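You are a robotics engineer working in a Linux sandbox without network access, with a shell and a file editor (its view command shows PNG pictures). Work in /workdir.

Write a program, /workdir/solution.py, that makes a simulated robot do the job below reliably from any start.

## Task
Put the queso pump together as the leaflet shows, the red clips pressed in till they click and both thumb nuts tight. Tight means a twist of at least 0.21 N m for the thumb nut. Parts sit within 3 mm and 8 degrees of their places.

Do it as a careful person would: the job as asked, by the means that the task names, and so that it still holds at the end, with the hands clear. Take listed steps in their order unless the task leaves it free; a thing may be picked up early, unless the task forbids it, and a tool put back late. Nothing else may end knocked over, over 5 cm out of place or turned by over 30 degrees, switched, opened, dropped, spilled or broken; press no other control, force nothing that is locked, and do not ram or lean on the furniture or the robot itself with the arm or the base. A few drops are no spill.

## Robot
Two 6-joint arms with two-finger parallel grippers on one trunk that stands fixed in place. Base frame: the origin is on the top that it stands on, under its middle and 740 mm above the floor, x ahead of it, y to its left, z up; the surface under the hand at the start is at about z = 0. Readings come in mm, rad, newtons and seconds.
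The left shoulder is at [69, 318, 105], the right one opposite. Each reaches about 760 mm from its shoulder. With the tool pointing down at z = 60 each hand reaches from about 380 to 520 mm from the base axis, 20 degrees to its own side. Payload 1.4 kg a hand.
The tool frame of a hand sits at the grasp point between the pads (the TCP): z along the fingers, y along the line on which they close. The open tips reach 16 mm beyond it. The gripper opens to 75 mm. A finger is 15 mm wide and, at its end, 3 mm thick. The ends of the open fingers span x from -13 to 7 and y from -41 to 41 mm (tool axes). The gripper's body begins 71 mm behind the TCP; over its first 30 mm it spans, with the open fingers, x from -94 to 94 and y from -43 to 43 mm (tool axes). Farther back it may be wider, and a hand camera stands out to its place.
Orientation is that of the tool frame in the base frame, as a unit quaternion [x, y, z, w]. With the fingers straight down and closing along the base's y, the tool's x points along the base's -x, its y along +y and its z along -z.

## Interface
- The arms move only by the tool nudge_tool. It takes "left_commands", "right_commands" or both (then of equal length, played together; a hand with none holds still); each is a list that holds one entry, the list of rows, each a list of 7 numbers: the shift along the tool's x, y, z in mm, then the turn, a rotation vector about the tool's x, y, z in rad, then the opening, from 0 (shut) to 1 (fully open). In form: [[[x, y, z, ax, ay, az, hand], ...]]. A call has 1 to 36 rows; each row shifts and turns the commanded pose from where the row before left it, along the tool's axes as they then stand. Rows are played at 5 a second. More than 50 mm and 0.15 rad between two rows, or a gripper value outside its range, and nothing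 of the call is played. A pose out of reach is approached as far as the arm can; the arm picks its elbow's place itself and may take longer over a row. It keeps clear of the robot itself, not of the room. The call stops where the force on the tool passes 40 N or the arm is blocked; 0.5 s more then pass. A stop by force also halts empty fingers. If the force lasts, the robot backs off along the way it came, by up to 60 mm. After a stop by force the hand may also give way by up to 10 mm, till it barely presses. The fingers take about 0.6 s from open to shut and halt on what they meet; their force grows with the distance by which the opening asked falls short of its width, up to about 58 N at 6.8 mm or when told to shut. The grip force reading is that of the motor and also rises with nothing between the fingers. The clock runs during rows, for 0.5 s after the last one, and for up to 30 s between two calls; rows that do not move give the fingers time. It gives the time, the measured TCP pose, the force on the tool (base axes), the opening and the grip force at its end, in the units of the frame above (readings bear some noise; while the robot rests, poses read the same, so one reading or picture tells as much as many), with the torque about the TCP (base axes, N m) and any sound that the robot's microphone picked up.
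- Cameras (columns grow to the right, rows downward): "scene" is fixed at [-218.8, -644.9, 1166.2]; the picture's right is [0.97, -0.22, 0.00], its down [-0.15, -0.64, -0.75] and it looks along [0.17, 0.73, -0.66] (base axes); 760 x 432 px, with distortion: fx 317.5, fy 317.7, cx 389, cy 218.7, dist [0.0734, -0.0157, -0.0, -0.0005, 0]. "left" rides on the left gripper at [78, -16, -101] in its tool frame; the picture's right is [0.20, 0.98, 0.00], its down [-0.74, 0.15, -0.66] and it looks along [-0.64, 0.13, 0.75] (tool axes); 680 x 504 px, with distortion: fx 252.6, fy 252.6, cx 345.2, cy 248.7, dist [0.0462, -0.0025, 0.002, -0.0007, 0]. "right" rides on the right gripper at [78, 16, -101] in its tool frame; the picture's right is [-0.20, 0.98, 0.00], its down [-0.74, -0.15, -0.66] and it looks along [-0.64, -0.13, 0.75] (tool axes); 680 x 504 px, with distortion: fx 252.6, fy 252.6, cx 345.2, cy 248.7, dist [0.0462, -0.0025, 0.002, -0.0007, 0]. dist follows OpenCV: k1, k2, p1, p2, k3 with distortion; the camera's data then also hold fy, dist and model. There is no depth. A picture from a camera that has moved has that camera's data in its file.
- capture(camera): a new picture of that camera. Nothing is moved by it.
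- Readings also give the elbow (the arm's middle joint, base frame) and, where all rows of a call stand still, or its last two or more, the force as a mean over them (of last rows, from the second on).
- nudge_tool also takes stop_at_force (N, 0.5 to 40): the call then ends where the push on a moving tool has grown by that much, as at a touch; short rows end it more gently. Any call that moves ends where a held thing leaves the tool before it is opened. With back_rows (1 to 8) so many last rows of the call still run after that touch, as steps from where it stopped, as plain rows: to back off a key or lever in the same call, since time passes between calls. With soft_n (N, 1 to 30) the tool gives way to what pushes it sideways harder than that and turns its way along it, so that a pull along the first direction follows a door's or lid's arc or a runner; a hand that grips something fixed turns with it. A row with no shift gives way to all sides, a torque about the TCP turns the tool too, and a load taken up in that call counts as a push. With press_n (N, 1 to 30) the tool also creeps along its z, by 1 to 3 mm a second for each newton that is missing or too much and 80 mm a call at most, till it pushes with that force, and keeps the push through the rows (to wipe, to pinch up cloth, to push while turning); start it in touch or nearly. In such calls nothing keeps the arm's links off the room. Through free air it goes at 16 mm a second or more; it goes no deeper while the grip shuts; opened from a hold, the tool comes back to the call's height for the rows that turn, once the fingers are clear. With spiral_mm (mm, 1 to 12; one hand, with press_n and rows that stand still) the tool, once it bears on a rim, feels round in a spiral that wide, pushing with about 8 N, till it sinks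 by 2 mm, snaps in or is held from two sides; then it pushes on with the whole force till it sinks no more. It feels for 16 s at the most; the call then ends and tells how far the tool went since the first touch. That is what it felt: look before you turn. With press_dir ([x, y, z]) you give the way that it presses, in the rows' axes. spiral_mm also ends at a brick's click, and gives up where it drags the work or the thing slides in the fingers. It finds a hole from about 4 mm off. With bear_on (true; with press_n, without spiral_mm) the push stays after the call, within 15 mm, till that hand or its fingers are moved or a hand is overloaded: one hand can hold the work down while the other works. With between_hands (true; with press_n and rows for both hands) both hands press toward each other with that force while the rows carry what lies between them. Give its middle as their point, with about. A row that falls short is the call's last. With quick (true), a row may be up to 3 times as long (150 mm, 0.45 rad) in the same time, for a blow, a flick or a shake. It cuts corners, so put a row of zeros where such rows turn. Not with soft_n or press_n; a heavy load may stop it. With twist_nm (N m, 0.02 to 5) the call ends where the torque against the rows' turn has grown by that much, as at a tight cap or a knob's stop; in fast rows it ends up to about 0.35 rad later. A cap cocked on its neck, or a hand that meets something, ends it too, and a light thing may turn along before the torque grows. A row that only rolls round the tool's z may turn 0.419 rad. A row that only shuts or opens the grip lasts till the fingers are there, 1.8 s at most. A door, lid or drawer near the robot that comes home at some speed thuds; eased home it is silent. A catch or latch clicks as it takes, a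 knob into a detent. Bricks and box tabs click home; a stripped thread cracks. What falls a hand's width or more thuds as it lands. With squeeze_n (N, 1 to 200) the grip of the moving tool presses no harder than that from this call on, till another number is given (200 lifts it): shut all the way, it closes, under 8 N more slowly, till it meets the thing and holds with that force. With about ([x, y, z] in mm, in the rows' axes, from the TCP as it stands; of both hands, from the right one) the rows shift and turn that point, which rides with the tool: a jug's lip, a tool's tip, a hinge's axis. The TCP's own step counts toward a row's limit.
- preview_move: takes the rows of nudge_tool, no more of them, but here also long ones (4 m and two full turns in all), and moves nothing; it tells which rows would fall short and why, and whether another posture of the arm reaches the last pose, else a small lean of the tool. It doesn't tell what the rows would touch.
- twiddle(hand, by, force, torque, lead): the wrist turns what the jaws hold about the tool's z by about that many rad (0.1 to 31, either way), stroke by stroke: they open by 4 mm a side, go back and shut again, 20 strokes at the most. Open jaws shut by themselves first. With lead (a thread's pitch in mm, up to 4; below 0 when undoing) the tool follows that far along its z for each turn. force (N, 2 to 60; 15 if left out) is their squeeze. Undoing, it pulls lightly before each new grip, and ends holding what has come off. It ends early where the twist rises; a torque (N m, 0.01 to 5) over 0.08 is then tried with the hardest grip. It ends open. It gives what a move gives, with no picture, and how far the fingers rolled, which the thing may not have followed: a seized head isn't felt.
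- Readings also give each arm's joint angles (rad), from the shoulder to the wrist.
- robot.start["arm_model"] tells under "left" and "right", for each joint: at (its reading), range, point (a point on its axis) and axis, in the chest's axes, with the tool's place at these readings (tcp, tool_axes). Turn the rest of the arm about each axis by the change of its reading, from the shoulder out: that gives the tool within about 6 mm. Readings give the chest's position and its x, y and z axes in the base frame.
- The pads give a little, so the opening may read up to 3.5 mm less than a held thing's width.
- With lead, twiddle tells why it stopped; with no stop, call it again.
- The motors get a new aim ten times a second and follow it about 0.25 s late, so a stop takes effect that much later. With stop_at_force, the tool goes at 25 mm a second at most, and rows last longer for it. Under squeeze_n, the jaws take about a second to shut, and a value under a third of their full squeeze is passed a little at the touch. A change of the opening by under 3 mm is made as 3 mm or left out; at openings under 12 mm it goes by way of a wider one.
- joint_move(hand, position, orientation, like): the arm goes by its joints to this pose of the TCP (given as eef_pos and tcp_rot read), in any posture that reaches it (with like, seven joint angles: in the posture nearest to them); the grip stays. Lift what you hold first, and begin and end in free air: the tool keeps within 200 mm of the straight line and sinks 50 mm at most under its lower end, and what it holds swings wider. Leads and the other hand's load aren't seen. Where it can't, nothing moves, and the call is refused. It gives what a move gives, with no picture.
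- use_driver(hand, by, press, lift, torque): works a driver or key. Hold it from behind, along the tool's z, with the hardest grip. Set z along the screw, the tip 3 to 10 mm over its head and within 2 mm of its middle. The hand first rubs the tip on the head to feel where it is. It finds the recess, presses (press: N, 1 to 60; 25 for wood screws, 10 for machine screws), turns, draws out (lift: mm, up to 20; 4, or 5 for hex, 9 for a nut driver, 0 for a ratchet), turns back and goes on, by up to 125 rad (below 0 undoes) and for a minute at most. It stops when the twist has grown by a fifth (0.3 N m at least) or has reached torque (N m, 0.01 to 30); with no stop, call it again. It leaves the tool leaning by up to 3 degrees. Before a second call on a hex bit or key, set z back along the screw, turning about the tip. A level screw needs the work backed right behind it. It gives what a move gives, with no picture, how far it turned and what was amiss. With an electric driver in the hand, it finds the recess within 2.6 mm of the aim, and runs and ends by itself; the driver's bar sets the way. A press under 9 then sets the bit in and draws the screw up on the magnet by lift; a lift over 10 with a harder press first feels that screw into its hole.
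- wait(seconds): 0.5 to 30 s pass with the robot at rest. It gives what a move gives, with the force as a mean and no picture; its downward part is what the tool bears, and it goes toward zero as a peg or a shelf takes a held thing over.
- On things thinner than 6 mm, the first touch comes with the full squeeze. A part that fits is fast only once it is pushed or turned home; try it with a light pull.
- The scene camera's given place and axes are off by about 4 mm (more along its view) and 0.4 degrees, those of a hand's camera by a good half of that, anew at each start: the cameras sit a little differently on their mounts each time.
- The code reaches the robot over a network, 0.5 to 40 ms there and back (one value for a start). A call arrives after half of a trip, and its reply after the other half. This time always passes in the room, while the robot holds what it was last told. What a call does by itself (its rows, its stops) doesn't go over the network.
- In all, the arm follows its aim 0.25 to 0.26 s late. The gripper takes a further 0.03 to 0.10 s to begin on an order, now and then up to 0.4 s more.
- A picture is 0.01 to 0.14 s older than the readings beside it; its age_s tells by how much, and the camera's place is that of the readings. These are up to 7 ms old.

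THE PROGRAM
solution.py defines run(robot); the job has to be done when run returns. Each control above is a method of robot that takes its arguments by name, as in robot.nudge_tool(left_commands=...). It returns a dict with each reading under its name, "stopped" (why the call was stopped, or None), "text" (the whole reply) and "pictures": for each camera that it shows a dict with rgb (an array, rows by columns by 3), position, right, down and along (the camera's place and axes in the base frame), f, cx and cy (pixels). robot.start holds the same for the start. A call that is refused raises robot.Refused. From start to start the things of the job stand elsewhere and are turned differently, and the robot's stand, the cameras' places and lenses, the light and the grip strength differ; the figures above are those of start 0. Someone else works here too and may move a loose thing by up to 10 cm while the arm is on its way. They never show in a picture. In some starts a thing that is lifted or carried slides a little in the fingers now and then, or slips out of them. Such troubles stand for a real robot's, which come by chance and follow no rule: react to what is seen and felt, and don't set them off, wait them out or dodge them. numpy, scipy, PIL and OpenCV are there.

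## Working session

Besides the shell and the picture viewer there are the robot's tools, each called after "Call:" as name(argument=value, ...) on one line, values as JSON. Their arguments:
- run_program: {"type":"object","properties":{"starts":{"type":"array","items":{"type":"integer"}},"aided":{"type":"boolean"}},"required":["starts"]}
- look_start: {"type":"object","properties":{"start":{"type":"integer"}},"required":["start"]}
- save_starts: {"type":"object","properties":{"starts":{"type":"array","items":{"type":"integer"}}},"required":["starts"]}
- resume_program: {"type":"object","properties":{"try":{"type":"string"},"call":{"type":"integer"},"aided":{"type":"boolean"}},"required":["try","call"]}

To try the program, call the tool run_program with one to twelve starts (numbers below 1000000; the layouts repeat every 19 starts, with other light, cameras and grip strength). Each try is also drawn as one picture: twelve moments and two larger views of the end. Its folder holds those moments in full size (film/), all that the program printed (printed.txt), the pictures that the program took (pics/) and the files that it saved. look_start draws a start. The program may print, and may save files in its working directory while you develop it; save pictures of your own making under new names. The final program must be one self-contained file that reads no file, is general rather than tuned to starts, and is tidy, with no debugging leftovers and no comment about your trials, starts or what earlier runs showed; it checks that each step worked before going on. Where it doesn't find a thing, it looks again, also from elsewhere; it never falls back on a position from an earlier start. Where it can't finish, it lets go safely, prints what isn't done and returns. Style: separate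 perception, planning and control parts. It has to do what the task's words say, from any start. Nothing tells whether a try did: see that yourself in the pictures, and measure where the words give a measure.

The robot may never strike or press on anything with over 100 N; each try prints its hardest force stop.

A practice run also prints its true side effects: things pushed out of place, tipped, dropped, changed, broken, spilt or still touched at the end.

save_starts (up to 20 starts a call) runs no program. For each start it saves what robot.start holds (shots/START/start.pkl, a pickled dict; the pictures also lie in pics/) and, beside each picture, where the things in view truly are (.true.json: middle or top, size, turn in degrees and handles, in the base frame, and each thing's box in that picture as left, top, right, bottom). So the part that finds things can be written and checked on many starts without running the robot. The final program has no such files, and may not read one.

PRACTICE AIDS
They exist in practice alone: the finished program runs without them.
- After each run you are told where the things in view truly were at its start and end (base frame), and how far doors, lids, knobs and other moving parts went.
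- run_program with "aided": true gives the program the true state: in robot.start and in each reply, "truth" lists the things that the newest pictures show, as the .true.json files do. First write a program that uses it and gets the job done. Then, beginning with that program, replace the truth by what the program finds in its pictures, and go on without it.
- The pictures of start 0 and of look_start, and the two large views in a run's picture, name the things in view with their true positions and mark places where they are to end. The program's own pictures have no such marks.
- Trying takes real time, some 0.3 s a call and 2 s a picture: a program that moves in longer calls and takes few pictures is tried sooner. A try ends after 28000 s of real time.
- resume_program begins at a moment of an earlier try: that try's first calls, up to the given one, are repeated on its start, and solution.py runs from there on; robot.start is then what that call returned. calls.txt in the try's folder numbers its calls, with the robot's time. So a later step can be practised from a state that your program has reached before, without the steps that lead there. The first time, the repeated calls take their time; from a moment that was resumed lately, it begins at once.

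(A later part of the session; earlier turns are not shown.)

```bash
cd /workdir; cat src/46_parts.py src/48_tracking.py src/42_housing.py; cat dev/watch.py dev/hook.py dev/h_job.py dev/h_res.py dev/ck.py
```

```text
# ----------------------------------------------------------------------------------------------
# Perception: loose parts
# ----------------------------------------------------------------------------------------------

def has_colour(name, colours):
    """Which cells of a laid-out picture have a colour; white and black go by the surroundings."""
    red, green, blue = np.moveaxis(colours + 4, -1, 0)
    if name == 'red':
        return (red > 1.9 * green) & (red > 1.9 * blue)
    if name == 'blue':
        return (blue > 1.25 * red) & (blue > 1.1 * green)
    if name == 'golden':
        return (green > 1.68 * blue) & (red > green) & (red < 1.8 * green)
    if name == 'white':
        surroundings = cv2.morphologyEx(green, cv2.MORPH_OPEN, np.ones((17, 17)))
        return (green > 1.25 * surroundings) & (red < 1.3 * blue) & (blue < 1.1 * red)
    surroundings = cv2.morphologyEx(green, cv2.MORPH_CLOSE, np.ones((37, 37)))
    black = (green < 0.66 * surroundings) & (red < 1.4 * blue) & (blue < 1.2 * red)
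    return black if name == 'black' else black | has_colour('golden', colours)


class Mosaic:
    """Pictures of an area, laid out as seen from above."""

    def __init__(self, pictures, site, area, cell=2.0):
        self.grid, self.views = Grid(*area, cell), []
        self.floor = BOARD_TOP * np.clip(1 + site.inside_board(self.grid.places) / 18, 0, 1)
        coarse = Grid(*area, 6.0)
        points = np.dstack([coarse.places, site.surface(coarse.places) + 12])
        for picture in pictures:
            shown = coarse.lay_out(picture, points[..., 2], site.furniture)[1]
            weight = shown * np.minimum(1, 250 / norm(points - picture.eye, axis=2)) ** 2
            self.views.append((picture, cv2.resize(weight.astype('f4'), self.floor.shape[::-1])))

    def share(self, colour, heights, doubt=0.15):
        """For each cell, the share of the views in which it has a colour; near views count more."""
        points = np.dstack([self.grid.places, np.broadcast_to(heights, self.floor.shape)])
        votes, views = 0.0, doubt
        for picture, weight in self.views:
            pixels = picture.pixels(points[::3, ::3])
            pixels = cv2.warpAffine(pixels, np.eye(2, 3) * 3, weight.shape[::-1], borderMode=cv2.BORDER_REPLICATE)
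            votes, views = votes + weight * has_colour(colour, picture.sample(pixels)), views + weight
        return (votes / views).astype('f4')


def find_cloth(pictures, site):
    """Layers of the large red heap: they reach as far as the views leave room for it."""
    centre = place_of(site.board)[:2]
    mosaic = Mosaic(pictures, site, (centre - (400, 800), centre + (200, 620)), 6.0)
    heaps, below = [], 1
    for height in range(10, 150, 25):
        red = cv2.morphologyEx((mosaic.share('red', height, 0.005) > 0.45).astype('u1'), cv2.MORPH_CLOSE, np.ones((5, 5)))
        below = cv2.morphologyEx(red & below, cv2.MORPH_OPEN, np.ones((5, 5) if heaps else (11, 11)))
        for outline in cv2.findContours(below, cv2.RETR_EXTERNAL, cv2.CHAIN_APPROX_SIMPLE)[0]:
            heaps.append((mosaic.grid.places[outline[:, 0, 1], outline[:, 0, 0]], height + 12))
        below = cv2.erode(below, np.ones((3, 3)))
    return heaps


def search_parts(kind, count, mosaic, site):
    """Looks for up to so many more parts of a kind, and enters them in the site."""
    grid, pictures = mosaic.grid, [picture for picture, _ in mosaic.views]
    colour, marks, height = kind.mark
    share = mosaic.share(colour, (BOARD_TOP if kind.large else mosaic.floor) + height)
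    taken = [apply(part.pose, solid) for part in site.parts for solid in part.kind.body.solids]
    taken += [apply(site.leaflet @ shift(-18 * X), LEAFLET.corners)]
    taken += [ring(62, around(12), pillar) for pillar in PILLARS]
    for corners in taken + [outline for outline, _ in site.heaps if colour == 'red']:
        grid.clear(share, corners[:, :2])
    inner = grid.stamp(marks, norm(np.vstack(marks), axis=1).max() + 16)
    outer = cv2.dilate(inner, np.ones((13, 13))) - cv2.dilate(inner, np.ones((5, 5)))
    pattern = inner / inner.sum() - outer / outer.sum()
    fits = []
    for _ in range(count + 5):
        score, spot = grid.best_match(share, pattern, around(90) if kind.large else [0])
        if score < 0.12 or sum(fit.support > 0.6 for fit in fits) == count:
            break
        fit = locate(kind, spot, pictures, site)
        known = [part.middle for part in site.parts] + [apply(other.pose, kind.body.middle) for other in fits]
        if fit and all(norm(middle - apply(fit.pose, kind.body.middle)) > 12 for middle in known):
            fits.append(fit)
            grid.clear(share, apply(fit.pose, kind.body.corners)[:, :2])
        for mark in marks:
            grid.clear(share, apply(spot, lifted(mark, 0))[:, :2])
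    site.parts += [Part(kind, fit.pose) for fit in sorted(fits, key=lambda fit: -fit.support)[:count]]


def best_views(middle, radius, pictures, screens, count=4):
    """The nearest pictures that show most of a ball, from directions that differ."""
    probes = middle + 0.6 * radius * np.vstack([np.eye(3), -np.eye(3)[:2], np.zeros(3)])
    toward = np.array([picture.eye for picture in pictures]) - middle
    worth = np.array([picture.shows(probes, screens).mean() ** 3 for picture in pictures]) / norm(toward, axis=1)
    worth[worth < max(0.3 * worth.max(), 4e-4)] = 0
    chosen = []
    while len(chosen) < count and worth.any():
        best = worth.argmax()
        chosen.append(pictures[best])
        worth *= np.clip(norm(unit(toward) - unit(toward[best]), axis=1) / 0.5, 0, 1)
    return chosen


def likeliest(body, poses, pictures, reach, screens=(), count=4):
    """Those of some poses whose edges match best, each shifted by up to reach (x, y, z) to do so."""
    offsets = np.stack(np.meshgrid(*(np.linspace(-r, r, 2 * round(r / 1.5) + 1) for r in reach)), -1).reshape(-1, 3)
    middles = apply(poses, body.middle)
    totals = np.zeros((len(poses), len(offsets)))
    for picture in pictures:
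        moves = np.round(picture.pixels(middles.mean(0) + offsets) - picture.pixels(middles.mean(0))).astype(int)
        search = EdgeSearch(picture, np.vstack(picture.pixels(apply(poses, body.corners))), np.abs(moves).max() + 1)
        for total, pose in zip(totals, poses):
            _, pixels, normals, lengths = picture.edges_of(body, pose, screens)
            scores = cv2.dilate(search.scores(pixels, normals, lengths), np.ones((2, 2))) - 0.3 * lengths.sum()
            total += scores[moves[:, 1] + search.reach, moves[:, 0] + search.reach]
    return [shift(offsets[totals[best].argmax()]) @ poses[best] for best in np.argsort(-totals.max(1))[:count]]


def at_rest(kind, fit, pictures, screens, site):
    """A fit made again on the condition that the part rests flat; None if it doesn't."""
    ups = [fit.pose[:3, :3] @ kind.symmetries[:, :3, :3] @ rest[2, :3] for rest in kind.rests]
    up = max(np.vstack(ups), key=lambda direction: direction[2])
    middle = apply(fit.pose, kind.body.middle)
    if not kind.alike and abs(fit.pose[2, 2]) < 0.5:
        up = unit(Z - fit.pose[:3, 2] * fit.pose[2, 2])
    flat = site.settled(kind, moved(fit.pose, np.r_[turn_of(turn_between(up, Z)), 0, 0, 0], middle))
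    if up[2] < np.cos(14 * DEG) or norm(apply(flat, kind.body.middle) - middle) > 8:
        return None
    resting = fit_edges(kind.body, flat, pictures, (0.003, 0.003, 0.2, 8, 8, 0.5), (4, 3, 2, 2), screens)
    return resting if resting.support > fit.support - 0.06 else None


def above_ground(kind, fit, pictures, screens, site):
    """A fit made again, nearer to the camera, if it has the part sticking in the ground."""
    depth = site.depth(kind, fit.pose)
    if depth < 1:
        return fit
    toward = unit(np.mean([picture.eye for picture in pictures], 0) - place_of(fit.pose))
    return fit_edges(kind.body, shift(depth * toward / toward[2]) @ fit.pose, pictures, (0.06, 0.06, 0.1, 3, 3, 0.4), (4, 3, 2, 2), screens)


def truest_twin(kind, fit, pictures, screens):
    """Of a fit and those of the turns that look much like it, the one that is borne out best."""
    about = shift(kind.body.middle)
    fits = [fit_edges(kind.body, fit.pose @ about @ twin @ inverse(about), pictures, (0.1, 0.1, 0.1, 3, 3, 3), (4, 3, 2, 2), screens)
            for twin in kind.twins]
    return max([fit] + fits, key=lambda other: other.merit)


def locate(kind, spot, pictures, site):
    """The fit of a part that lies about a spot, however it is turned; None if there is none."""
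    body = kind.body
    middle = apply(spot, body.middle * kind.large) * (1, 1, 0)
    middle[2] = site.surface(middle) + body.middle[2]
    screens = site.screens(middle)
    views = best_views(middle, body.radius, pictures, screens)
    if not views:
        return None
    if kind.large:
        flat = turn(Z, yaw_of(spot) + np.array([-3, 0, 3, 177, 180, 183]) * DEG)
        leaning = np.vstack([turn(axis, 6 * DEG) @ flat[1::3] for axis in lifted(ring(1, around(6)), 0)])
    else:
        flat, leaning = kind.lying(12 * DEG), kind.tumbled(20 * DEG)
    best = Fit(spot)
    for turns, reach in ((flat, (9, 9, 3)), (leaning, (9, 9, 6))):
        best = best_fit(body, site.settled(kind, kind.laid(turns, middle, 0)), views, reach, screens, best)
        if best.support > 0.6 and abs(site.inside_board(middle)) > body.radius + 8:
            break
    else:
        nudged = [moved(best.pose, np.r_[axis, 0, 0, 0], apply(best.pose, body.middle))
                  for axis in np.vstack([np.eye(3), -np.eye(3)]) * 2.5 / body.radius]
        best = best_fit(body, np.array(nudged), views, (3, 3, 3), screens, best)
    best = truest_twin(kind, best, views, screens)
    resting = at_rest(kind, best, views, screens, site)
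    propped = abs(site.inside_board(middle)) < body.radius + 8
    if best.support < (0.55 if resting or propped else 0.72):
        return None
    best = resting or above_ground(kind, best, views, screens, site)
    if kind is COVER:
        best.pose = max(best.pose, best.pose @ turn(Z, np.pi), key=lambda pose: skirt_shine(pose, pictures, screens))
    return best


def best_fit(body, poses, views, reach, screens, rival):
    fits = [fit_edges(body, pose, views, (0.25, 0.25, 0.25, 5, 5, 5), (4, 3, 3, 2, 2), screens)
            for pose in likeliest(body, poses, views[:3], reach, screens)]
    return max(fits + [rival], key=lambda fit: fit.merit)


def skirt_shine(pose, pictures, screens):
    """How clearly a line shows on the cover's plate where its skirt would lie behind it."""
    def skirt(radius):
        half = np.vstack([ring(radius, np.linspace(25, 60, 20) * DEG), np.c_[np.linspace(-50, -25, 20), np.full(20, radius)]])
        return apply(pose, lifted(np.vstack([half, half * (1, -1)]), 24))
    lines = np.array([skirt(radius) for radius in (47, 51, 53, 57)])
    shine = 0.0
    for picture in best_views(apply(pose, 24 * Z), 60, pictures, screens, 6):
        inner, first, second, outer = np.log(picture.sample(picture.pixels(lines))[..., 2] + 5)
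        shine += np.clip(first + second - inner - outer, -0.05, 0.05)[picture.shows(lines[1], screens)].sum() ** 2
    return shine
# ----------------------------------------------------------------------------------------------
# Perception: following things that have been found
# ----------------------------------------------------------------------------------------------

def follow_housing(picture, site, held=()):
    """The housing's pose as a picture shows it.  If it has been moved, the site is told."""
    screens = [(part.kind.body, part.pose) for part in site.parts] + list(held)
    start = slide_onto_edges(HOUSING, site.housing, picture, 6, screens)
    fit = fit_edges(HOUSING, start, [picture], (0.004, 0.004, 0.02, 3, 3, 0.8), (4, 3, 2, 2), screens, prior=site.housing)
    if fit.length < 300:
        return site.housing
    if fit.support < 0.5:
        raise Astray('the housing is not where it was')
    step = step_between(site.housing, fit.pose, 70 * Z) * (0, 0, 1, 1, 1, 0)
    if norm(step * (0, 0, 80, 1, 1, 0)) > 1.0:
        site.move_housing(moved(site.housing, step, place_of(site.housing)))
    return fit.pose


def register(picture, site, held=()):
    """Puts a picture's camera where the housing in it says; gives the way back to the arm's frame."""
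    back = follow_housing(picture, site, held)
    back = back @ inverse(site.housing)
    picture.pose, picture.tool = inverse(back) @ picture.pose, inverse(back) @ picture.tool
    picture.from_world = inverse(picture.pose)
    return back


def follow_rotor(pictures, site, held=()):
    """Corrects the pose of the mounted rotor within its play; its rollers go along."""
    rotor = next(part for part in site.parts if part.kind is ROTOR)
    screens = site.screens(rotor.middle, rotor) + list(held)
    fit = fit_edges(ROTOR.body, rotor.pose, pictures, (0.002, 0.002, 0.02, 0.25, 0.25, 0.1), (3, 2, 2), screens)
    if fit.support > 0.4:
        for part in site.parts:
            if part.kind is ROLLER and part.seat is not None:
                part.pose = fit.pose @ inverse(rotor.pose) @ part.pose
        rotor.pose = fit.pose


def follow_part(part, pictures, site, twins=False):
    """Corrects the pose of a loose part from pictures; tells whether the last one still shows it."""
    kind, screens = part.kind, site.screens(part.middle, part)
    start = likeliest(kind.body, part.pose[None], pictures, (7.5, 7.5, 0), screens)[0]
    fit = fit_edges(kind.body, start, pictures, (0.06, 0.06, 0.1, 3, 3, 1.5), (5, 4, 3, 2, 2), screens)
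    if twins:
        fit = truest_twin(kind, fit, pictures, screens)
    fit = at_rest(kind, fit, pictures, screens, site) or above_ground(kind, fit, pictures, screens, site)
    last = fit_edges(kind.body, fit.pose, pictures[-1:], (0.03, 0.03, 0.03, 2, 2, 1), (4, 3, 2), screens)
    there = fit.support > 0.56 and (last.support > 0.45 or last.length < 40)
    if there:
        part.pose = fit.pose
    return there


def follow_held(kind, grasp, picture):
    """The grasp as a picture shows it, which differs if the part has slid; None if it's gone."""
    pose = picture.tool @ inverse(grasp.pose)
    stayed = fit_edges(kind.body, pose, [picture], (0.006, 0.006, 0.006, 0.3, 0.3, 0.3), (3, 2, 2))
    best = fit_edges(kind.body, pose, [picture], (0.05, 0.15, 0.05, 3, 1, 3), (6, 4, 3, 2, 2), axes=picture.tool)
    if best.support < 0.65:
        pinch = apply(picture.tool, 10 * Z)
        tried = np.array([moved(pose, np.r_[angle * picture.tool[:3, 1], 0, 0, 0], pinch)
                          for angle in np.arange(-60, 61, 4 if kind.large else 10) * DEG])
        fits = [fit_edges(kind.body, start, [picture], (0.05, 0.15, 0.05, 3, 1, 3), (4, 3, 2, 2), axes=picture.tool)
                for start in likeliest(kind.body, tried, [picture], (9, 9, 0))]
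        best = max(fits + [best], key=lambda fit: fit.merit)
    if stayed.support > best.support - 0.06:
        best = stayed
    return Grasp(inverse(best.pose) @ picture.tool, grasp.width, 0.0, grasp.mounting_cost) if best.support > 0.42 else None
< truncated lines 269-334 >
...   colours, shown = grid.lay_out(picture, height + RACE_TOP, [(LEAFLET, board @ LEAFLET_ON_BOARD)])
            light = np.log(colours[..., 2] + 10)
            ridges = np.clip((light - cv2.GaussianBlur(light, (0, 0), 3)) / 0.2, -1, 1) * shown
            matches.append((*grid.best_match(ridges.astype('f4'), rim, around(48)), picture))
        matches.sort(key=lambda match: -match[0])
        found = [(picture, sight(HOUSING, shift(height * Z) @ pose, picture, 16)) for _, pose, picture in matches[:5]]
        found = [(picture, fit) for picture, fit in found if fit and fit.support > 0.75]
        if found:
            return max(found, key=lambda pair: pair[1].support * pair[1].length ** 0.2)
    return None, None


class Calibration:
    """Fits an arm's errors, and the poses of some landmarks, to that arm's sightings of them."""

    UNEXPLAINED = np.diag(np.r_[np.full(3, 0.09 * DEG), np.full(3, 0.3)] ** 2)

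    def __init__(self, arm):
        self.arm = arm
        self.poses, self.guesses, self.spreads = {}, {}, {}
        self.sightings = []

    def landmark(self, body, pose, spread):
        self.poses[body], self.guesses[body], self.spreads[body] = pose, pose, spread

    def add(self, body, picture, fit):
        to_camera = np.kron(np.eye(2), picture.from_world[:3, :3])
        doubt = to_camera @ np.linalg.inv(fit.information + 1e-4 * np.eye(6)) @ to_camera.T
        point = apply(inverse(fit.pose) @ picture.pose, 200 * Z)
        lever = np.eye(6)
        lever[3:, :3] = np.cross(np.eye(3), (picture.from_world @ fit.pose)[:3, :3] @ (point - body.middle)).T
        whiten = np.linalg.cholesky(np.linalg.inv(4 * lever @ doubt @ lever.T + self.UNEXPLAINED)).T
        self.sightings.append((body, picture, picture.from_world @ fit.pose, point, whiten))

    def misses(self, unknowns):
        """What the sightings leave unexplained with these errors and steps of the landmarks."""
        self.arm.errors, steps = np.split(unknowns, [len(self.arm.USUAL)])
        for (body, guess), step in zip(self.guesses.items(), steps.reshape(-1, 6)):
            self.poses[body] = moved(guess, step, place_of(guess))
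        bodies, pictures, seen, points, whiten = zip(*self.sightings)
        motors, headings = np.array([p.motors for p in pictures]), np.array([p.heading for p in pictures])
        cameras = self.arm.tool(motors + self.arm.slip(motors, headings)) @ self.arm.camera
        expected = inverse(cameras) @ np.array([self.poses[body] for body in bodies])
        misses = step_between(seen @ shift(points), expected @ shift(points), np.zeros(3))
        return (np.array(whiten) @ misses[..., None])[..., 0]

    def solve(self):
        steps = [step_between(guess, self.poses[body], np.zeros(3)) for body, guess in self.guesses.items()]
        unknowns = np.concatenate([self.arm.errors, *steps])
        usual = np.r_[self.arm.USUAL, np.zeros(6 * len(steps))]
        spread = np.concatenate([self.arm.SPREAD, *self.spreads.values()])
        for attempt in range(3):
            misses = self.misses(unknowns)
            trust = 1 / np.sqrt(1 + np.sum(misses ** 2, 1, keepdims=True) / 16) if attempt else 1.0
            rates = np.array([(trust * (self.misses(unknowns + 1e-3 * probe) - misses) / 1e-3).ravel()
                              for probe in np.diag(spread)]).T
            pull = rates.T @ (trust * misses).ravel() + (unknowns - usual) / spread
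            unknowns = unknowns - spread * np.linalg.solve(rates.T @ rates + np.eye(len(spread)), pull)
        self.misses(unknowns)

    def pictures_of(self, wanted):
        return [picture for body, picture, *_ in self.sightings if body is wanted]

    def use_housing(self, pictures, screens=()):
        """Adds each picture that shows the housing, those nearest to a known posture first."""
        waiting = [picture for picture in pictures if picture not in self.pictures_of(HOUSING)]
        while waiting:
            known = np.array([picture.motors for picture in self.pictures_of(HOUSING)])
            picture = min(waiting, key=lambda other: norm(known - other.motors, axis=1).min())
            waiting.remove(picture)
            picture.place_camera()
            fit = sight(HOUSING, self.poses[HOUSING], picture, 26 if len(known) < 4 else 12, screens)
            if fit:
                self.add(HOUSING, picture, fit)
                self.solve()
        for picture in pictures:
            picture.place_camera()

    def use_board(self, pictures, screens):
        """Adds the board's edges as each picture shows them."""
        self.sightings = [sighting for sighting in self.sightings if sighting[0] is not BOARD]
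        for picture in pictures:
            fit = sight(BOARD, self.poses[BOARD], picture, 0, screens)
            if fit:
                self.add(BOARD, picture, fit)
        self.solve()
        for picture in pictures:
            picture.place_camera()
# what the development hook logs
def on_follow_part(r,part,pictures,site,twins=False): s.say(' follow_part',part.kind.name,r,sup(2),part.middle.round(1),f'tilt {tilt_of(part.pose)/DEG:.0f}',s.overlay('part',pictures[-1],[(part.kind.body,part.pose)]))
s.wrap('follow_part',on_follow_part)
def on_first(r,reach,kind,pic): s.say(' first_held',sup(),st(inverse(reach.grasp.pose),inverse(r.pose),kind.body.middle),f'w {pic.opening:.1f}',s.overlay('first',pic,[(kind.body,pic.tool@inverse(r.pose))]))
s.wrap('first_held',on_first)
def on_held(r,kind,grasp,pic): s.say(' follow_held',sup(2),r and st(inverse(grasp.pose),inverse(r.pose),kind.body.middle),f'w {pic.opening:.1f}',s.overlay('held',pic,[(kind.body,pic.tool@inverse((r or grasp).pose)),(HOUSING,s.job.site.housing)],45))
s.wrap('follow_held',on_held)
s.wrap('follow_housing',lambda r,pic,site,held=(): s.say('  housing',sup(),st(site.housing,r,70*Z)))
s.wrap('land',lambda r,*a: s.say(' land miss',r.round(1)))
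def on_seat(r,part,seat,pictures,site):
    kind=part.kind
    s.say(' at seat',kind.name,f'{r.support:.2f}',st(part.pose,r.pose,kind.body.middle),[s.overlay('seat',p,[(kind.body,r.pose)]) for p in pictures])
    s.save((part,seat,pictures,site),'seat_'+kind.name)
s.wrap('fit_at_seat',on_seat)
def reach_text(r): return r and f'{r.side} cost {r.cost:.1f} seat {r.seat} w {r.grasp.width:.0f}/{r.opening:.0f} at {place_of(r.tool).round()} lean {180-tilt_of(r.tool)/DEG:.0f}'
s.wrap('choose',lambda r,*a: s.say('choose',r[0].kind.name,reach_text(r[1])),'Handling')
s.wrap('places',lambda r,*a: s.say('places',len(r),r and reach_text(r[0])),'Planner')
def on_run(r,self,tool,*a,**k): s.say('  run',a,'tip miss',st(tool,self.arm.tool,FINGERTIP),'F',self.arm.force)
for n in ('to','down'): s.wrap(n,on_run,'RunUp')
s.wrap('wiggle',lambda r,self,*a: s.say('  wiggle',a,place_of(self.arm.tool).round(1),'F',self.arm.force),'RunUp')
def on_send(r,self,rows,**k):
    extra={a:b for a,b in self.reply.items() if 'sound' in a or 'hear' in a}
    if r or extra: s.say('  reply',r,extra)
    if r=='fell short': s.say('   TEXT',self.reply['text'].split('out of reach')[1].split('\n')[0][:200],'rows',len(rows),'motors',self.motors); s.save((s.job,rows,getattr(s,'trail',None)),'short')
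s.wrap('send',on_send,'Arm')
s.wrap('advance',lambda r,self,kind: (s.say('DONE',kind.name),s.save(self,kind.name)),'Job')
s.wrap('pick',lambda r,self,part,reach: s.save(s.job,'picked_'+part.kind.name),'Handling')
s.wrap('__init__',lambda r,self,*a: setattr(s,'job',self),'Job')
s.wrap('inspect',lambda r,self,part: (s.say('inspected',part.kind.name,[s.overlay('insp',p,[(part.kind.body,part.pose)]) for p in part.close_ups or ()]),s.save(s.job,'insp_'+part.kind.name)),'Handling')
def on_push(r,self,part,push): t=f'push {part.kind.name} {part.middle.round()} by {push.shift.round()} c{push.cost:.1f} lean {180-tilt_of(push.tools[0])/DEG:.0f} z{apply(push.tools,FINGERTIP)[[0,1,-1],2].round()}'; s.say('PUSHED',t); s.notes.append(t)
s.wrap('push',on_push,'Handling')
s.wrap('hunt',lambda r,crew,kind,last,*a: s.say('hunt',kind.name,last if last is None else last.round(),r,r and crew.site.parts[-1].middle.round()))
s.pictures=[]
s.wrap('calibrate',lambda r,*a: s.pictures.extend(r))
def on_survey(r,crew,*a):
    s.job.pictures=s.pictures; s.save(s.job,'survey'); site=crew.site; s.job.pictures=[]
    s.say('housing',place_of(site.housing).round(1),f'{yaw_of(site.housing)/DEG:.1f}','parts',[(p.kind.name,p.middle.round().tolist()) for p in site.parts])
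s.wrap('survey',on_survey)
gb=Screwing.go_back
def go_back(self): s.say(f'  twist {self.twist:.2f} span {self.span/DEG:.0f}'); gb(self)
Screwing.go_back=go_back
s.wrap('tighten',lambda r,self: s.say('  tighten',r),'Screwing')
s.wrap('press',lambda r,arm,*a: s.say('  press',r))

pl=Arm.play
def play(self,postures,rest=0): s.trail=(self.aim,self.command,np.array(postures),self.opening,self.width); return pl(self,postures,rest)
Arm.play=play
s.wrap('calibrate_far',lambda r,crew,arm,place: s.say('far arm',(arm.model.errors[:9]/DEG).round(1),arm.model.errors[9:12].round(1)))
def on_use_board(r,self,*a): s.say('  calib',[sum(b is k for b,*_ in self.sightings) for k in (HOUSING,BOARD)])
s.wrap('use_board',on_use_board,'Calibration')
sp=search_parts
def search(kind,count,mosaic,site):
    if count==1 and site.surveyed and s.job and not s.pictures or count==1 and s.robot.n>130: s.hunted=(kind,[p for p,_ in mosaic.views],copy(site),list(site.parts))
    n=len(site.parts); sp(kind,count,mosaic,site)
    if len(site.parts)==n and getattr(s,'hunted',None) and 3<len(s.hunted[1])<10: s.save(s.hunted,'miss_'+kind.name)
G['search_parts']=search
"""development: logging, overlays and checkpoints around the program whose globals are G"""
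import sys,os,pickle,time,traceback,io,json
import numpy as np,cv2
from rec import Rec
from mont import gam,up,flip
np.set_printoptions(precision=2,suppress=True,linewidth=200)
class Dev:
    def __init__(s,G,robot,record=False):
        s.G=G; s.robot=Rec(robot,record); s.out=sys.stdout; s.log=open('log.txt','w',buffering=1); s.n=0; s.t0=time.time(); s.notes=[]; s.job=None
        os.makedirs('ov',exist_ok=True)
        def pr(*a):
            m=' '.join(map(str,a)); s.notes.append(f'[{s.robot.n}] '+m); s.say('!!',m)
            e=sys.exc_info()[1]
            if e is not None and not isinstance(e,(G['Setback'],G['Lost'])): s.say(traceback.format_exc()); s.notes.append('TRACEBACK')
        G['print']=pr
        s.patch()
    def say(s,*a): print(f'[{s.robot.n} {s.robot.time:.0f}s]',*a,file=s.log)
    def overlay(s,tag,pic,items,margin=25):
        im=gam(np.ascontiguousarray(pic.rgb[:,:,::-1]),.7); U=[pic.edges_of(b,T)[1] for b,T in items]; A=np.vstack(U[:1]+[np.zeros((0,2))])
        if not len(A): A=np.array([[0,0],pic.size])
        c=(A.min(0)+A.max(0))/2; h=(A.max(0)-A.min(0)).max()/2+margin; lo=np.maximum(c-h,0).astype(int); hi=(c+h).astype(int); im=im[lo[1]:hi[1],lo[0]:hi[0]]
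        f=400/max(im.shape[:2]); im=up(im,f)
        for u,col in zip(U,((0,255,0),(255,0,255),(0,255,255),(255,255,0))):
            for a,b in (u-lo+.5)*f-.5: cv2.circle(im,(int(a*16),int(b*16)),11,col,-1,cv2.LINE_AA,4)
        im=flip(im); s.n+=1; cv2.putText(im,f'{s.n} {tag}',(4,14),0,.5,(0,255,255)); cv2.imwrite(f'ov/{s.n:03d}.jpg',im); return f'ov{s.n}'
    def wrap(s,name,after,owner=None):
        fn=getattr(s.G[owner],name) if owner else s.G[name]
        def w(*a,**k):
            r=fn(*a,**k)
            try: after(r,*a,**k)
            except Exception: s.say('hook error',traceback.format_exc())
            return r
        setattr(s.G[owner],name,w) if owner else s.G.__setitem__(name,w)
    def patch(s):
        G=s.G; g=type('g',(),G); DEG=G['DEG']
        def st(a,b,p): 
            d=G['step_between'](a,b,p); return f'{d[3:].round(1)} {(d[:3]/DEG).round(1)}deg'
        s.st=st
        s.wrap('fit_edges',lambda r,*a,**k: s.__dict__.setdefault('fits',[]).append(r) or s.fits.__delitem__(slice(0,-12)))
        sup=lambda n=1:' '.join(f'{f.support:.2f}/{f.length:.0f}' for f in s.fits[-n:])
        s.sup=sup
        exec(open('/workdir/dev/watch.py').read(),dict(G,G=G,s=s,st=st,sup=sup))
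    # checkpoints
    def named(s):
        G=s.G; d={k:v for k,v in G.items() if isinstance(v,(G['Kind'],G['Body']))}
        d.update({k+'.body':v.body for k,v in list(d.items()) if isinstance(v,G['Kind'])}); d['robot']=s.robot
        d.update({'class '+k:v for k,v in G.items() if isinstance(v,type) and v.__module__==G['Kind'].__module__}); return d
    def save(s,obj,tag):
        ids={id(v):k for k,v in s.named().items()}
        class Pk(pickle.Pickler):
            def persistent_id(p,o): return ids.get(id(o))
            def reducer_override(p,o):
                if type(o).__name__=='Job' and tag!='survey': return (_new,(type(o),),dict({k:v for k,v in o.__dict__.items() if not callable(v)},pictures=[]))
                if type(o).__name__ in CL and not isinstance(o,type): return (_new,(type(o),),o.__dict__)
                return NotImplemented
        CL={k[6:] for k in s.named() if k.startswith('class ')}
        with open(f'ck_{s.robot.n:04d}_{tag}.pkl','wb') as f: Pk(f).dump(obj)
    def load(s,path):
        names=s.named()
        class Un(pickle.Unpickler):
            def persistent_load(p,k): return names[k]
        s.robot.n=int(os.path.basename(path).split('_')[1])
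        return Un(open(path,'rb')).load()
    def guard(s,fn):
        try: fn()
        except Exception: s.notes.append(' '.join(traceback.format_exc().split('\n')[-5:])[-300:]); s.say(traceback.format_exc())
        print(f'sim {s.robot.time:.0f}s real {time.time()-s.t0:.0f}s cpu {time.process_time():.0f}s calls {s.robot.n}; '+' | '.join(s.notes)[:700],file=s.out)
def _new(c): return c.__new__(c)
import sys; sys.path.insert(0,'/workdir/dev')
import hook
real_run=run
def run(robot):
    dev=hook.Dev(globals(),robot); dev.guard(lambda: real_run(dev.robot))
import sys,glob; sys.path.insert(0,'/workdir/dev')
import hook
def run(robot):
    dev=hook.Dev(globals(),robot); dev.guard(lambda: exec(open('/workdir/dev/res.py').read(),dict(globals(),dev=dev,load=lambda p: dev.load(sorted(glob.glob('/workdir/runs/'+p))[0]))))
import sys; sys.path.insert(0,'/workdir/dev')
import pump as P; from pump import *; import pickle,glob,time,hook,os
from mont import mont,up,gam,flip
from data import draw
np.set_printoptions(precision=2,suppress=True,linewidth=190)
class R:
    n=0
    class Refused(Exception): pass
    def preview_move(s,**k): return {'text':''}
def load(path):
    d=hook.Dev.__new__(hook.Dev); d.G=vars(P); d.robot=R(); return d.load(path if os.path.exists(path) else sorted(glob.glob('/workdir/runs/'+path))[0])
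def files(pat): return sorted(glob.glob('/workdir/runs/'+pat))
def short(f): return f.split('/')[-2][:3]+'s'+f.split('/')[-2].split('start')[1]+':'+f.split('_')[-3 if 'seat' in f or 'picked' in f else -2]
def st(a,b,p): d=step_between(a,b,p); return f'{d[3:].round(1)} {(d[:3]/DEG).round(1)}'
```

```bash
cd /workdir; sed -n 68,90p src/48_tracking.py; sed -n 1,52p src/42_housing.py; cat dev/rec.py; grep -n "^def \|^class \|    def " src/40_picture.py src/20_shapes.py
```

```text
    if stayed.support > best.support - 0.06:
        best = stayed
    return Grasp(inverse(best.pose) @ picture.tool, grasp.width, 0.0, grasp.mounting_cost) if best.support > 0.42 else None


def first_held(reach, kind, picture):
    """The grasp just after the fingers have shut, when the part still has its old height."""
    planned, found = inverse(reach.grasp.pose), inverse(picture.tool) @ reach.pose
    step = step_between(planned, found, kind.body.middle) * (0, 1, 0, 1, 0, 1)
    pose = picture.tool @ moved(planned, step, apply(planned, kind.body.middle))
    fit = fit_edges(kind.body, pose, [picture], (0.012, 0.012, 0.05, 2, 2, 0.5), (5, 4, 3, 2, 2))
    return Grasp(inverse(fit.pose if fit.support > 0.5 else pose) @ picture.tool, reach.grasp.width, 0.0, reach.grasp.mounting_cost)


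def fit_at_seat(part, seat, pictures, site):
    """The fit of a part that has been put in: in its seat, or wherever it has stuck on the way."""
    kind, screens = part.kind, site.screens(part.middle, part)
    higher = shift(np.outer(np.arange(0, kind.entry + 5, 2.5), site.housing[:3, 2])) @ seat
    fits = [fit_edges(kind.body, start, pictures, (0.03, 0.03, 0.06, 0.7, 0.7, 1.5), (4, 3, 2, 2), screens)
            for start in [part.pose, *likeliest(kind.body, higher, pictures, (1.5, 1.5, 0), screens, 2)]]
    return max(fits, key=lambda fit: fit.support + 0.08 * (fit is fits[0]))
# ----------------------------------------------------------------------------------------------
# Perception: the board and the housing, and the arms' calibration on them
# ----------------------------------------------------------------------------------------------

FREE = (0.15, 0.15, 0.15, 30, 30, 30)
LEVEL = (1e-3, 1e-3, 0.2, 30, 30, 0.1)
FIXED = (1e-3, 1e-3, 1e-3, 0.1, 0.1, 0.1)
WORK_AREA = ((30, -560), (560, 780))


def is_brown(colours):
    red, green, blue = np.moveaxis(colours + 4, -1, 0)
    return (red > 1.42 * blue) & (red > 1.15 * green) & (red < 1.7 * green) & (green > 1.12 * blue)


def search_board(pictures):
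    """The board's pose, from where brown gives way to other colours; None if nowhere."""
    grid = Grid(np.subtract(WORK_AREA[0], (0, 60)), WORK_AREA[1], 4.0)
    votes, views = 0.0, 0.5
    for picture in pictures:
        colours, shown = grid.lay_out(picture, BOARD_TOP, steep=0.4 if picture.arm else 0.15)
        votes, views = votes + np.where(is_brown(colours), 1, -1) * shown, views + shown
    rims = [grid.stamp([rectangle(-out, 330, -330 - out, 330 + out)], 490) for out in (-30, 0, 30)]
    pattern = 2 * rims[1] - rims[0] - rims[2]
    score, near_edge = grid.best_match((votes / views).astype('f4'), pattern, np.arange(-14, 15) * DEG)
    return near_edge @ shift(270 * X) if score > 0.15 * np.abs(pattern).sum() else None


def sight(body, guess, picture, reach, screens=()):
    """A large body's fit in one picture near a guessed pose, or None if it doesn't show clearly."""
    wide = (np.arange(0.88, 1.13, 0.04), np.arange(-8, 9, 4) * DEG) if reach > 12 else ()
    start = slide_onto_edges(body, guess, picture, reach, screens, *wide) if reach else guess
    spans = (6, 4, 3, 2, 2) if wide else (4, 3, 2, 2)
    fit = fit_edges(body, start, [picture], FREE if reach else np.divide(FREE, 10), spans, screens)
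    if reach > 14 and fit.support < 0.75:
        return sight(body, fit.pose, picture, 14, screens)
    return fit if fit.support > 0.6 and fit.length > 350 else None


def search_housing(pictures, board):
    """Looks all over the board for the bright rim of the race; gives the best picture and fit."""
    grid = Grid(place_of(board)[:2] - (330, 380), place_of(board)[:2] + (110, 380), 3.0)
    rim = grid.stamp([solid[:, :2] for solid in HOUSING.solids if solid[:, 2].max() == RACE_TOP], 125)
    rim = cv2.GaussianBlur(rim, (0, 0), 0.7) - cv2.GaussianBlur(rim, (0, 0), 2.5)
    for height in BOARD_TOP + np.array([0, 16, -16]):
        matches = []
        for picture in pictures:
            colours, shown = grid.lay_out(picture, height + RACE_TOP, [(LEAFLET, board @ LEAFLET_ON_BOARD)])
            light = np.log(colours[..., 2] + 10)
            ridges = np.clip((light - cv2.GaussianBlur(light, (0, 0), 3)) / 0.2, -1, 1) * shown
            matches.append((*grid.best_match(ridges.astype('f4'), rim, around(48)), picture))
        matches.sort(key=lambda match: -match[0])
"""development: records every call and reply"""
import pickle,time,os
class Rec:
    def __init__(s,robot,record=True):
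        s.r=robot; s.start=robot.start; s.Refused=robot.Refused; s.f=open('rec.pkl' if record else os.devnull,'wb'); pickle.dump(('start',{},robot.start),s.f); s.n=0; s.time=robot.start.get('time',0); s.truth=[]; s.last=None
    def __getattr__(s,name):
        fn=getattr(s.r,name)
        def call(**kw):
            s.n+=1
            try: r=fn(**kw)
            except s.Refused as e:
                pickle.dump((name,kw,('refused',str(e))),s.f); s.f.flush(); raise
            s.time=r.get('time',s.time); s.truth=r.get('truth') or s.truth; s.last=r
            pickle.dump((name,kw,r),s.f); s.f.flush(); return r
        return call
def load(path):
    out=[]
    with open(path,'rb') as f:
        while True:
            try: out.append(pickle.load(f))
            except EOFError: return out
src/40_picture.py:5:def stated_pose(shot):
src/40_picture.py:13:class Picture:
src/40_picture.py:16:    def __init__(self, shot, arm=None, motors=None, heading=None, opening=None):
src/40_picture.py:27:    def imagined(arm, joints):
src/40_picture.py:34:    def place_camera(self):
src/40_picture.py:43:    def eye(self):
src/40_picture.py:46:    def pixels(self, points):
src/40_picture.py:58:    def shows(self, points, screens=()):
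src/40_picture.py:70:    def sample(self, pixels, image=None, smooth=cv2.INTER_LINEAR):
src/40_picture.py:75:    def edges_of(self, body, pose, screens=()):
src/40_picture.py:84:    def nearest_edges(self, pixels, normals, span):
src/40_picture.py:102:class EdgeSearch:
src/40_picture.py:107:    def __init__(self, picture, pixels, reach):
src/40_picture.py:121:    def scores(self, pixels, normals, lengths):
src/40_picture.py:130:class Fit:
src/40_picture.py:138:    def merit(self):
src/40_picture.py:143:def fit_edges(body, pose, pictures, spread, spans=(4, 3, 2, 2), screens=(), axes=np.eye(4), prior=None):
src/40_picture.py:182:def slide_onto_edges(body, pose, picture, reach, screens=(), scales=(1,), yaws=(0,)):
src/40_picture.py:201:class Grid:
src/40_picture.py:204:    def __init__(self, low, high, cell):
src/40_picture.py:208:    def lay_out(self, picture, height, screens=(), steep=0.4):
src/40_picture.py:215:    def stamp(self, outlines, radius):
src/40_picture.py:224:    def clear(self, values, corners):
src/40_picture.py:229:    def best_match(self, values, pattern, yaws):
src/20_shapes.py:5:class Body:
src/20_shapes.py:8:    def __init__(self, spacing=2.5):
src/20_shapes.py:13:    def solid(self, *corners):
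src/20_shapes.py:16:    def line(self, start, end, radius=0.0):
src/20_shapes.py:24:    def outline(self, corners, z, closed=True):
src/20_shapes.py:29:    def arc(self, radius, z, centre=(0, 0), span=2 * np.pi, thickness=0.0):
src/20_shapes.py:37:    def block(self, corners, z0, z1):
src/20_shapes.py:41:    def prism(self, corners, z0, z1):
src/20_shapes.py:48:    def cylinder(self, radius, z0, z1, centre=(0, 0), bore=None):
src/20_shapes.py:57:    def corners(self):
src/20_shapes.py:61:    def middle(self):
src/20_shapes.py:65:    def radius(self):
src/20_shapes.py:69:    def samples(self):
src/20_shapes.py:73:    def faces(self):
src/20_shapes.py:78:    def hides(self, points, eye, grown=-0.35):
src/20_shapes.py:93:    def edges(self, eye):
src/20_shapes.py:105:    def skin(self, spacing):
src/20_shapes.py:128:def housing_body():
src/20_shapes.py:169:def ring_body(radius, bore, height):
src/20_shapes.py:175:def rotor_body():
src/20_shapes.py:187:def retainer_body():
src/20_shapes.py:198:def tube_body():
src/20_shapes.py:215:def clip_body():
src/20_shapes.py:231:def cover_body():
src/20_shapes.py:242:def nut_body():
src/20_shapes.py:250:def board_body():
src/20_shapes.py:256:def leaflet_body():
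src/20_shapes.py:275:def fingers_body(opening, sections=FINGER):
src/20_shapes.py:286:def hand_body(opening, sections=FINGER):
```

```bash
cd /workdir; cat src/58_views.py; sed -n 1,132p src/25_parts.py; sed -n 143,200p src/40_picture.py; grep -n "class ArmModel" -A22 src/30_kinematics.py
```

```text
# ----------------------------------------------------------------------------------------------
# Planning: views
# ----------------------------------------------------------------------------------------------

def fan_of_views(navigator, board):
    """Postures in which a camera sweeps the board, once rolled to each side."""
    foot = navigator.model.foot
    low, high = np.clip(np.arctan2(board[1, 3] + np.array([-330, 330]) - foot[1, 3], 130), -65 * DEG, 65 * DEG)
    swings = np.linspace(high, low, int(np.ceil((high - low) / (33 * DEG))) + 1)
    sweeps = [turn(Z, swings[::way]) @ shift((240, 0, 200)) @ turn(Y, -14 * DEG) @ turn(Z, way * np.pi / 2) @ DOWN
              for way in (1, -1)]
    return usable(navigator, foot @ np.vstack(sweeps))


def usable(navigator, tools):
    postures = navigator.model.solve(tools)
    postures = postures[navigator.in_reach(postures, 0.08)]
    return postures[navigator.free(postures, FULL_OPENING, navigator.TRANSIT + 4)]


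def views_of(navigator, target, distances=(190, 250)):
    """Postures from which the camera has a point in the clear part of its picture."""
    turns = [turn(Z, around(12)) @ turn(Y, pitch * DEG) @ turn(X, roll * DEG) @ DOWN
             for pitch in (-35, -20, -5, 10, 25) for roll in (-25, 0, 25)]
    postures = np.zeros((0, 6))
    for aside in (0, 20, -20, 35, -35):
        if len(postures) < 25:
            sights = place_of(navigator.model.mount) + np.outer(distances, apply(turn(X, aside * DEG) @ turn(Y, -15 * DEG), Z))
            tools = shift(target) @ np.vstack(turns)[:, None] @ shift(-sights)
            postures = np.vstack([postures, usable(navigator, tools.reshape(-1, 4, 4))])
    return postures


def varied(postures, known, count):
    """Postures that differ as much as can be from the known ones and each other, as a short tour."""
    chosen, tour = list(known), [known[-1]]
    for _ in range(min(count, len(postures))):
        gaps = [norm((postures - other) * (1, 1, 1, 1, 1, 0.35), axis=1) for other in chosen]
        chosen.append(postures[np.min(gaps, 0).argmax()])
    waiting = chosen[len(known):]
    while waiting:
        tour.append(waiting.pop(np.argmin([np.abs(other - tour[-1]).max() for other in waiting])))
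    return tour[1:]


def next_view(navigator, here, points, screens, eyes=(), facing=Z):
    """A posture near the present one that shows the points on a face, from a side that the eyes lack."""
    model, target = navigator.model, points.mean(0)
    postures = views_of(navigator, target, (150, 190, 240, 320))
    toward = place_of(model.tool(postures) @ model.camera) - target
    costs = 0.5 * np.abs(postures - here).max(1) + norm(toward, axis=1) / 150 + 4 * np.maximum(0.75 - np.abs(unit(toward) @ facing), 0)
    for eye in eyes:
        costs += 5 * np.maximum(0.6 - norm(unit(toward) - unit(eye - target), axis=1), 0)
    best = (np.inf, None)
    for index in np.argsort(costs)[:60]:
        if costs[index] < best[0]:
            hidden = 1 - Picture.imagined(model, postures[index]).shows(points, screens).mean()
            best = min(best, (costs[index] + 5 * hidden, postures[index]), key=lambda pair: pair[0])
    return best
# ----------------------------------------------------------------------------------------------
# The pump's parts: how each can lie, where it is held and where it goes
# ----------------------------------------------------------------------------------------------

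DOWN = turn(Y, np.pi)


@dataclass(eq=False)
class Grasp:
    """A pose of the tool in a part's frame, the width held, and how unwelcome the grasp is."""
    pose: np.ndarray
    width: float
    cost: float = 0.0
    mounting_cost: float = 0.0       # on top of that, for putting the part in with it


def grasps(spot, width, leans, beyond, yaw=0.0, roll=0.0, cost=0.0, mounting_cost=0.0):
    """Grasps whose fingers close on a spot along y, turned by yaw and roll, and lean about that line.

    The fingertips reach past the spot by one of the lengths in beyond, the first being best.
    """
    return [Grasp(shift(spot) @ turn(Z, yaw * DEG) @ turn(X, roll * DEG) @ turn(Y, lean * DEG) @ DOWN @ shift(reach * Z - FINGERTIP),
                  width, cost + 0.3 * rank, mounting_cost)
            for lean in leans for rank, reach in enumerate(beyond)]


@dataclass(eq=False)
class Kind:
    """A kind of part.  Its frame lies at the middle of its underside as it is put in."""
    name: str
    body: Body
    mark: tuple                      # a colour, the outlines that have it from above, their height
    seats: np.ndarray                # its poses in the housing's frame
    entry: float                     # how far above its seat it first meets what guides it
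    grasps: list
    alike: int = 1                   # in how many turns about its z it is the same; 0: in all
    reversible: bool = False         # whether it may go in either way up
    rests: tuple = (np.eye(4),)      # the ways in which it can lie on a level top
    twins: tuple = ()                # turns about its middle after which it looks much the same
    squeeze: float = 30.0

    @cached_property
    def symmetries(self):
        turns = turn(Z, around(self.alike or 24))
        over = shift(self.body.middle) @ turn(Y, np.pi) @ shift(-self.body.middle)
        return np.vstack([turns, over @ turns]) if self.reversible else turns

    @cached_property
    def skin(self):
        return self.body.skin(6.0)

    @property
    def large(self):
        return self.body.radius > 60

    def laid(self, turns, centre, height):
        """Poses with these turns, the part's middle over a centre and its lowest point at a height."""
        poses = turns @ shift(-self.body.middle)
        lowest = apply(poses, self.body.corners)[..., 2].min(-1)
        return shift(np.multiply.outer(height - lowest, Z) + (*centre[:2], 0)) @ poses

    def lying(self, step):
        """All the turns in which the part can rest, a step of yaw apart."""
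        turns = []
        for rest in self.rests:
            alike = self.alike if abs(rest[2, 2]) > 0.5 else 2 if self.reversible else 1
            turns.append(turn(Z, np.arange(0, 2 * np.pi / alike - 1e-6, step) if alike else np.zeros(1)) @ rest)
        return np.vstack(turns)

    def tumbled(self, step):
        """Turns that cover every way in which the part may lean, about a step apart."""
        steepest = np.pi / 2 if self.reversible else np.pi if len(self.rests) > 1 else np.pi / 3
        spins = turn(Z, np.arange(0, 2 * np.pi / self.alike - 1e-6, step) if self.alike else np.zeros(1))
        return np.vstack([turn(Z, way) @ turn(Y, lean) @ spins for lean in np.arange(step, steepest + 0.1, step)
                          for way in around(round(2 * np.pi * np.sin(lean) / step))])

    def rests_flat(self, pose):
        return any(abs(pose[2, :3] @ rest[2, :3]) > 0.999 if self.alike else abs(abs(pose[2, 2]) - abs(rest[2, 2])) < 1e-3 + 0.03 * (abs(rest[2, 2]) < 0.5)
                   for rest in self.rests)

    def lowest(self, pose):
        """The middle of the end that points down."""
        return 2 * self.body.middle * Z * (pose[2, 2] < 0)

    def nearest_alike(self, pose, other):
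        """Of the poses that are the same as one for this part, that which is turned most like another."""
        poses = pose @ self.symmetries
        pose = poses[np.sum(poses[:, :3, :3] * other[:3, :3], axis=(1, 2)).argmax()]
        return pose if self.alike else pose @ turn(Z, yaw_of(inverse(pose) @ other))

    def tidied(self, pose):
        """The same pose, with a round part spun so that its y is level."""
        if self.alike or abs(pose[2, 2]) > 0.9995:
            return pose
        return pose @ turn(Z, np.arctan2(-pose[2, 1], -pose[2, 0]))


def seats_at(height, places=((0, 0),)):
    return shift(lifted(places, height))


def disc(radius):
    return [ring(radius, around(16))]


UPRIGHT, ON_SIDE, UPSIDE_DOWN = np.eye(4), turn(Y, np.pi / 2), turn(Y, np.pi)
SLIGHT, STEEP, ALL_ROUND = range(-40, 41, 10), range(-50, 51, 10), range(-180, 180, 10)

BUSH = Kind('bush', ring_body(17.75, 8.3, 9), ('golden', disc(17), 9), seats_at(FLOOR), SHAFT_TOP - FLOOR,
            grasps((0, 0, 4.5), 35, SLIGHT, (2.5, 1, -0.5, -2)), alike=0, reversible=True)
ROTOR = Kind('rotor', rotor_body(), ('black', disc(29), 6), seats_at(49), SHAFT_TOP - 49,
             grasps((0, 0, 22), 48.4, SLIGHT, (6, 2), yaw=45), alike=4, squeeze=40.0)
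ROLLER = Kind('roller', ring_body(9.6, 3.25, 20), ('white', disc(10), 17), seats_at(54, PINS), 29,
              grasps((0, 0, 12), 19.2, range(-140, 141, 10), (4.5, 2.5)) + grasps((0, 0, 15), 19.2, STEEP, (2, 0), cost=1.5),
              alike=0, reversible=True, rests=(UPRIGHT, ON_SIDE))
RETAINER = Kind('retainer', retainer_body(), ('blue', disc(20), 8), seats_at(74), SHAFT_TOP - 74,
                [grasp for yaw in range(0, 90, 15) for grasp in grasps((0, 0, 15), 23, SLIGHT, (4,), yaw)], alike=4)
TUBE = Kind('tube', tube_body(), ('golden', [solid[:, :2] for solid in tube_body().solids], 7), seats_at(LEDGE), RACE_TOP - LEDGE,
            [grasp for y in (TUBE_BEND, -TUBE_BEND) for yaw in (0, 180) for x in (-108, -111, -60, -15)
             for grasp in grasps((x, y, 7), 14, SLIGHT, (4.5, 2.5), yaw)], squeeze=40.0)
CLIP = Kind('clip', clip_body(), ('red', disc(16), 10), seats_at(LEDGE, [(SLOT_X, TUBE_BEND), (SLOT_X, -TUBE_BEND)]), RACE_TOP - LEDGE,
            grasps((0, 0, 24), 32, ALL_ROUND, (3, 1, -1, -2.5), mounting_cost=8) + grasps((0, 0, 27), 12, ALL_ROUND, (5,), yaw=90)
            + [grasp for roll in (90, -90) for grasp in grasps((0, 0, 16.5), 33, range(40, 141, 10), (3, 1, -1), roll=roll)], alike=2,
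            rests=(UPRIGHT, ON_SIDE, UPSIDE_DOWN, turn(X, np.pi / 2)), twins=tuple(turn(X, around(4)[1:])))
COVER = Kind('cover', cover_body(), ('black', [rectangle(-6, 6, -23, 23)], 38), seats_at(RACE_TOP), STUD_TOP - POST_TOP,
             [grasp for yaw, width in ((0, 46.8), (90, 10.8), (180, 46.8), (270, 10.8))
              for grasp in grasps((0, 0, 38), width, range(-30, 31, 10), (5,), yaw)], squeeze=45.0)
NUT = Kind('nut', nut_body(), ('black or golden', disc(15), 14), seats_at(POST_TOP + 4, [(0, POST_Y), (0, -POST_Y)]), STUD_TOP - POST_TOP - 4,
           grasps((0, 0, 11.5), 29.5, ALL_ROUND, (4.5, 2.5)) + grasps((0, 0, 13.5), 29.5, STEEP, (2, 0), cost=1.5),
           alike=0, rests=(UPRIGHT, ON_SIDE, UPSIDE_DOWN), twins=(UPSIDE_DOWN,))
THREAD, PITCH = 6.5, 1.0             # a nut slips over the rest of its stud
STEPS = (BUSH, ROTOR, ROLLER, RETAINER, TUBE, CLIP, COVER, NUT)
def fit_edges(body, pose, pictures, spread, spans=(4, 3, 2, 2), screens=(), axes=np.eye(4), prior=None):
    """Moves a body till its edges lie on those of the pictures.

    spread says how far it may turn about and shift along the given axes from the prior pose.
    Several pictures may each be off by a little, as their cameras are not placed exactly.
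    """
    prior = pose if prior is None else prior
    count = len(pictures)
    to_axes = np.kron(np.eye(2), axes[:3, :3].T) / np.asarray(spread, float)[:, None]
    stiffness = np.eye(6 + 2 * count) * (1.0 if count > 1 else 1e6)
    stiffness[:6, :6] = to_axes.T @ to_axes
    nudges = np.zeros((count, 2))
    for span in spans:
        middle, rates, misses, clarity, lengths = apply(pose, body.middle), [], [], [], []
        for index, picture in enumerate(pictures):
            points, pixels, normals, length = picture.edges_of(body, pose, screens)
            if len(points):
                miss, clear = picture.nearest_edges(pixels + nudges[index], normals, span)
                local = apply(picture.from_world, points)
                slope = np.c_[normals, -np.sum(normals * local[:, :2], 1) / local[:, 2]]
                slope = (slope * picture.focus[0] / local[:, 2:]) @ picture.pose[:3, :3].T
                rate = np.c_[np.cross(points - middle, slope), slope, np.zeros((len(points), 2 * count))]
                rate[:, 6 + 2 * index:8 + 2 * index] = normals
                rates.append(rate), misses.append(miss), clarity.append(clear), lengths.append(length)
        if not rates:
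            return Fit(pose)
        rates, misses, clarity, lengths = map(np.concatenate, (rates, misses, clarity, lengths))
        strain = np.r_[step_between(prior, pose, body.middle), nudges.ravel()]
        step = np.zeros(len(strain))
        for _ in range(4):
            agreement = 1 / (1 + ((misses - rates @ step) / (0.25 * span)) ** 2)
            weights = clarity * agreement ** 2 * np.minimum(lengths / 3, 1) / (0.15 * span) ** 2
            information = rates.T @ (rates * weights[:, None])
            step = np.linalg.solve(information + stiffness, rates.T @ (weights * misses) - stiffness @ strain)
        pose, nudges = moved(pose, step[:6], middle), nudges + step[6:].reshape(-1, 2)
    borne_out = clarity * np.exp(-0.5 * ((misses - rates @ step) / 0.7) ** 2)
    return Fit(pose, lengths @ borne_out / lengths.sum(), lengths.sum(), information[:6, :6])


def slide_onto_edges(body, pose, picture, reach, screens=(), scales=(1,), yaws=(0,)):
    """A body's pose, swung about the camera by up to reach pixels to where its edges match best.

    Its distance from the camera is tried at the given scales, and its turn with the given yaws.
    """
    points, pixels, normals, lengths = picture.edges_of(body, pose, screens)
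    if len(points) < 10:
        return pose
    middle = points.mean(0)
    changes = [moved(np.eye(4), np.r_[yaw * Z, (scale - 1) * (middle - picture.eye)], middle) for scale in scales for yaw in yaws]
    pixels = picture.pixels(apply(np.array(changes), points))
    search = EdgeSearch(picture, np.vstack(pixels), reach)
    scores = np.array([search.scores(variant, normals, lengths) for variant in pixels])
    best, row, column = np.unravel_index(scores.argmax(), scores.shape)
    local = apply(picture.from_world, middle)
    offset = np.r_[(np.array([column, row]) - reach) / picture.focus, 0]
    return picture.pose @ turn_between(unit(local), unit(local + offset * local[2])) @ picture.from_world @ changes[best] @ pose


77:class ArmModel:
78-    """One arm, with the errors that lie between its motors' readings and its true pose.
79-
80-    The errors come six at a time: the joints' zeros, the turn and shift of the arm's foot,
81-    those of the camera's mount, the joints' give in rad per N m, and their play.
82-    """
83-
84-    GIVE = np.array([0, 0.6, 0.5, 4, 3, 3]) * 1e-3
85-    PLAY = np.array([0.15, 0.15, 0.15, 0.15, 0.11, 0.07]) * DEG
86-    USUAL = np.r_[np.zeros(7), -0.85 * DEG, np.zeros(10), GIVE, PLAY]
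87-    SPREAD = np.r_[np.array([1, 1, 1, 3, 3, 3, 0.3, 0.3, 0.1]) * DEG, 12, 6, 5,
88-                   np.full(3, 0.3 * DEG), np.full(3, 2.0), GIVE / 2 + 1e-5, PLAY / 2]
89-
90-    def __init__(self, side, ranges, mount, sample_picture):
91-        self.side, self.mount, self.sample_picture = side, mount, sample_picture
92-        limits = (np.array(ranges)[READ_JOINTS].T - UPRIGHT_READING) * MIRROR[side]
93-        self.low, self.high = limits.min(0), limits.max(0)
94-        self.errors = self.USUAL.copy()
95-
96-    @property
97-    def foot(self):
98-        return shift(FOOT[self.side] + self.errors[9:12]) @ turn(self.errors[6:9])
99-
```

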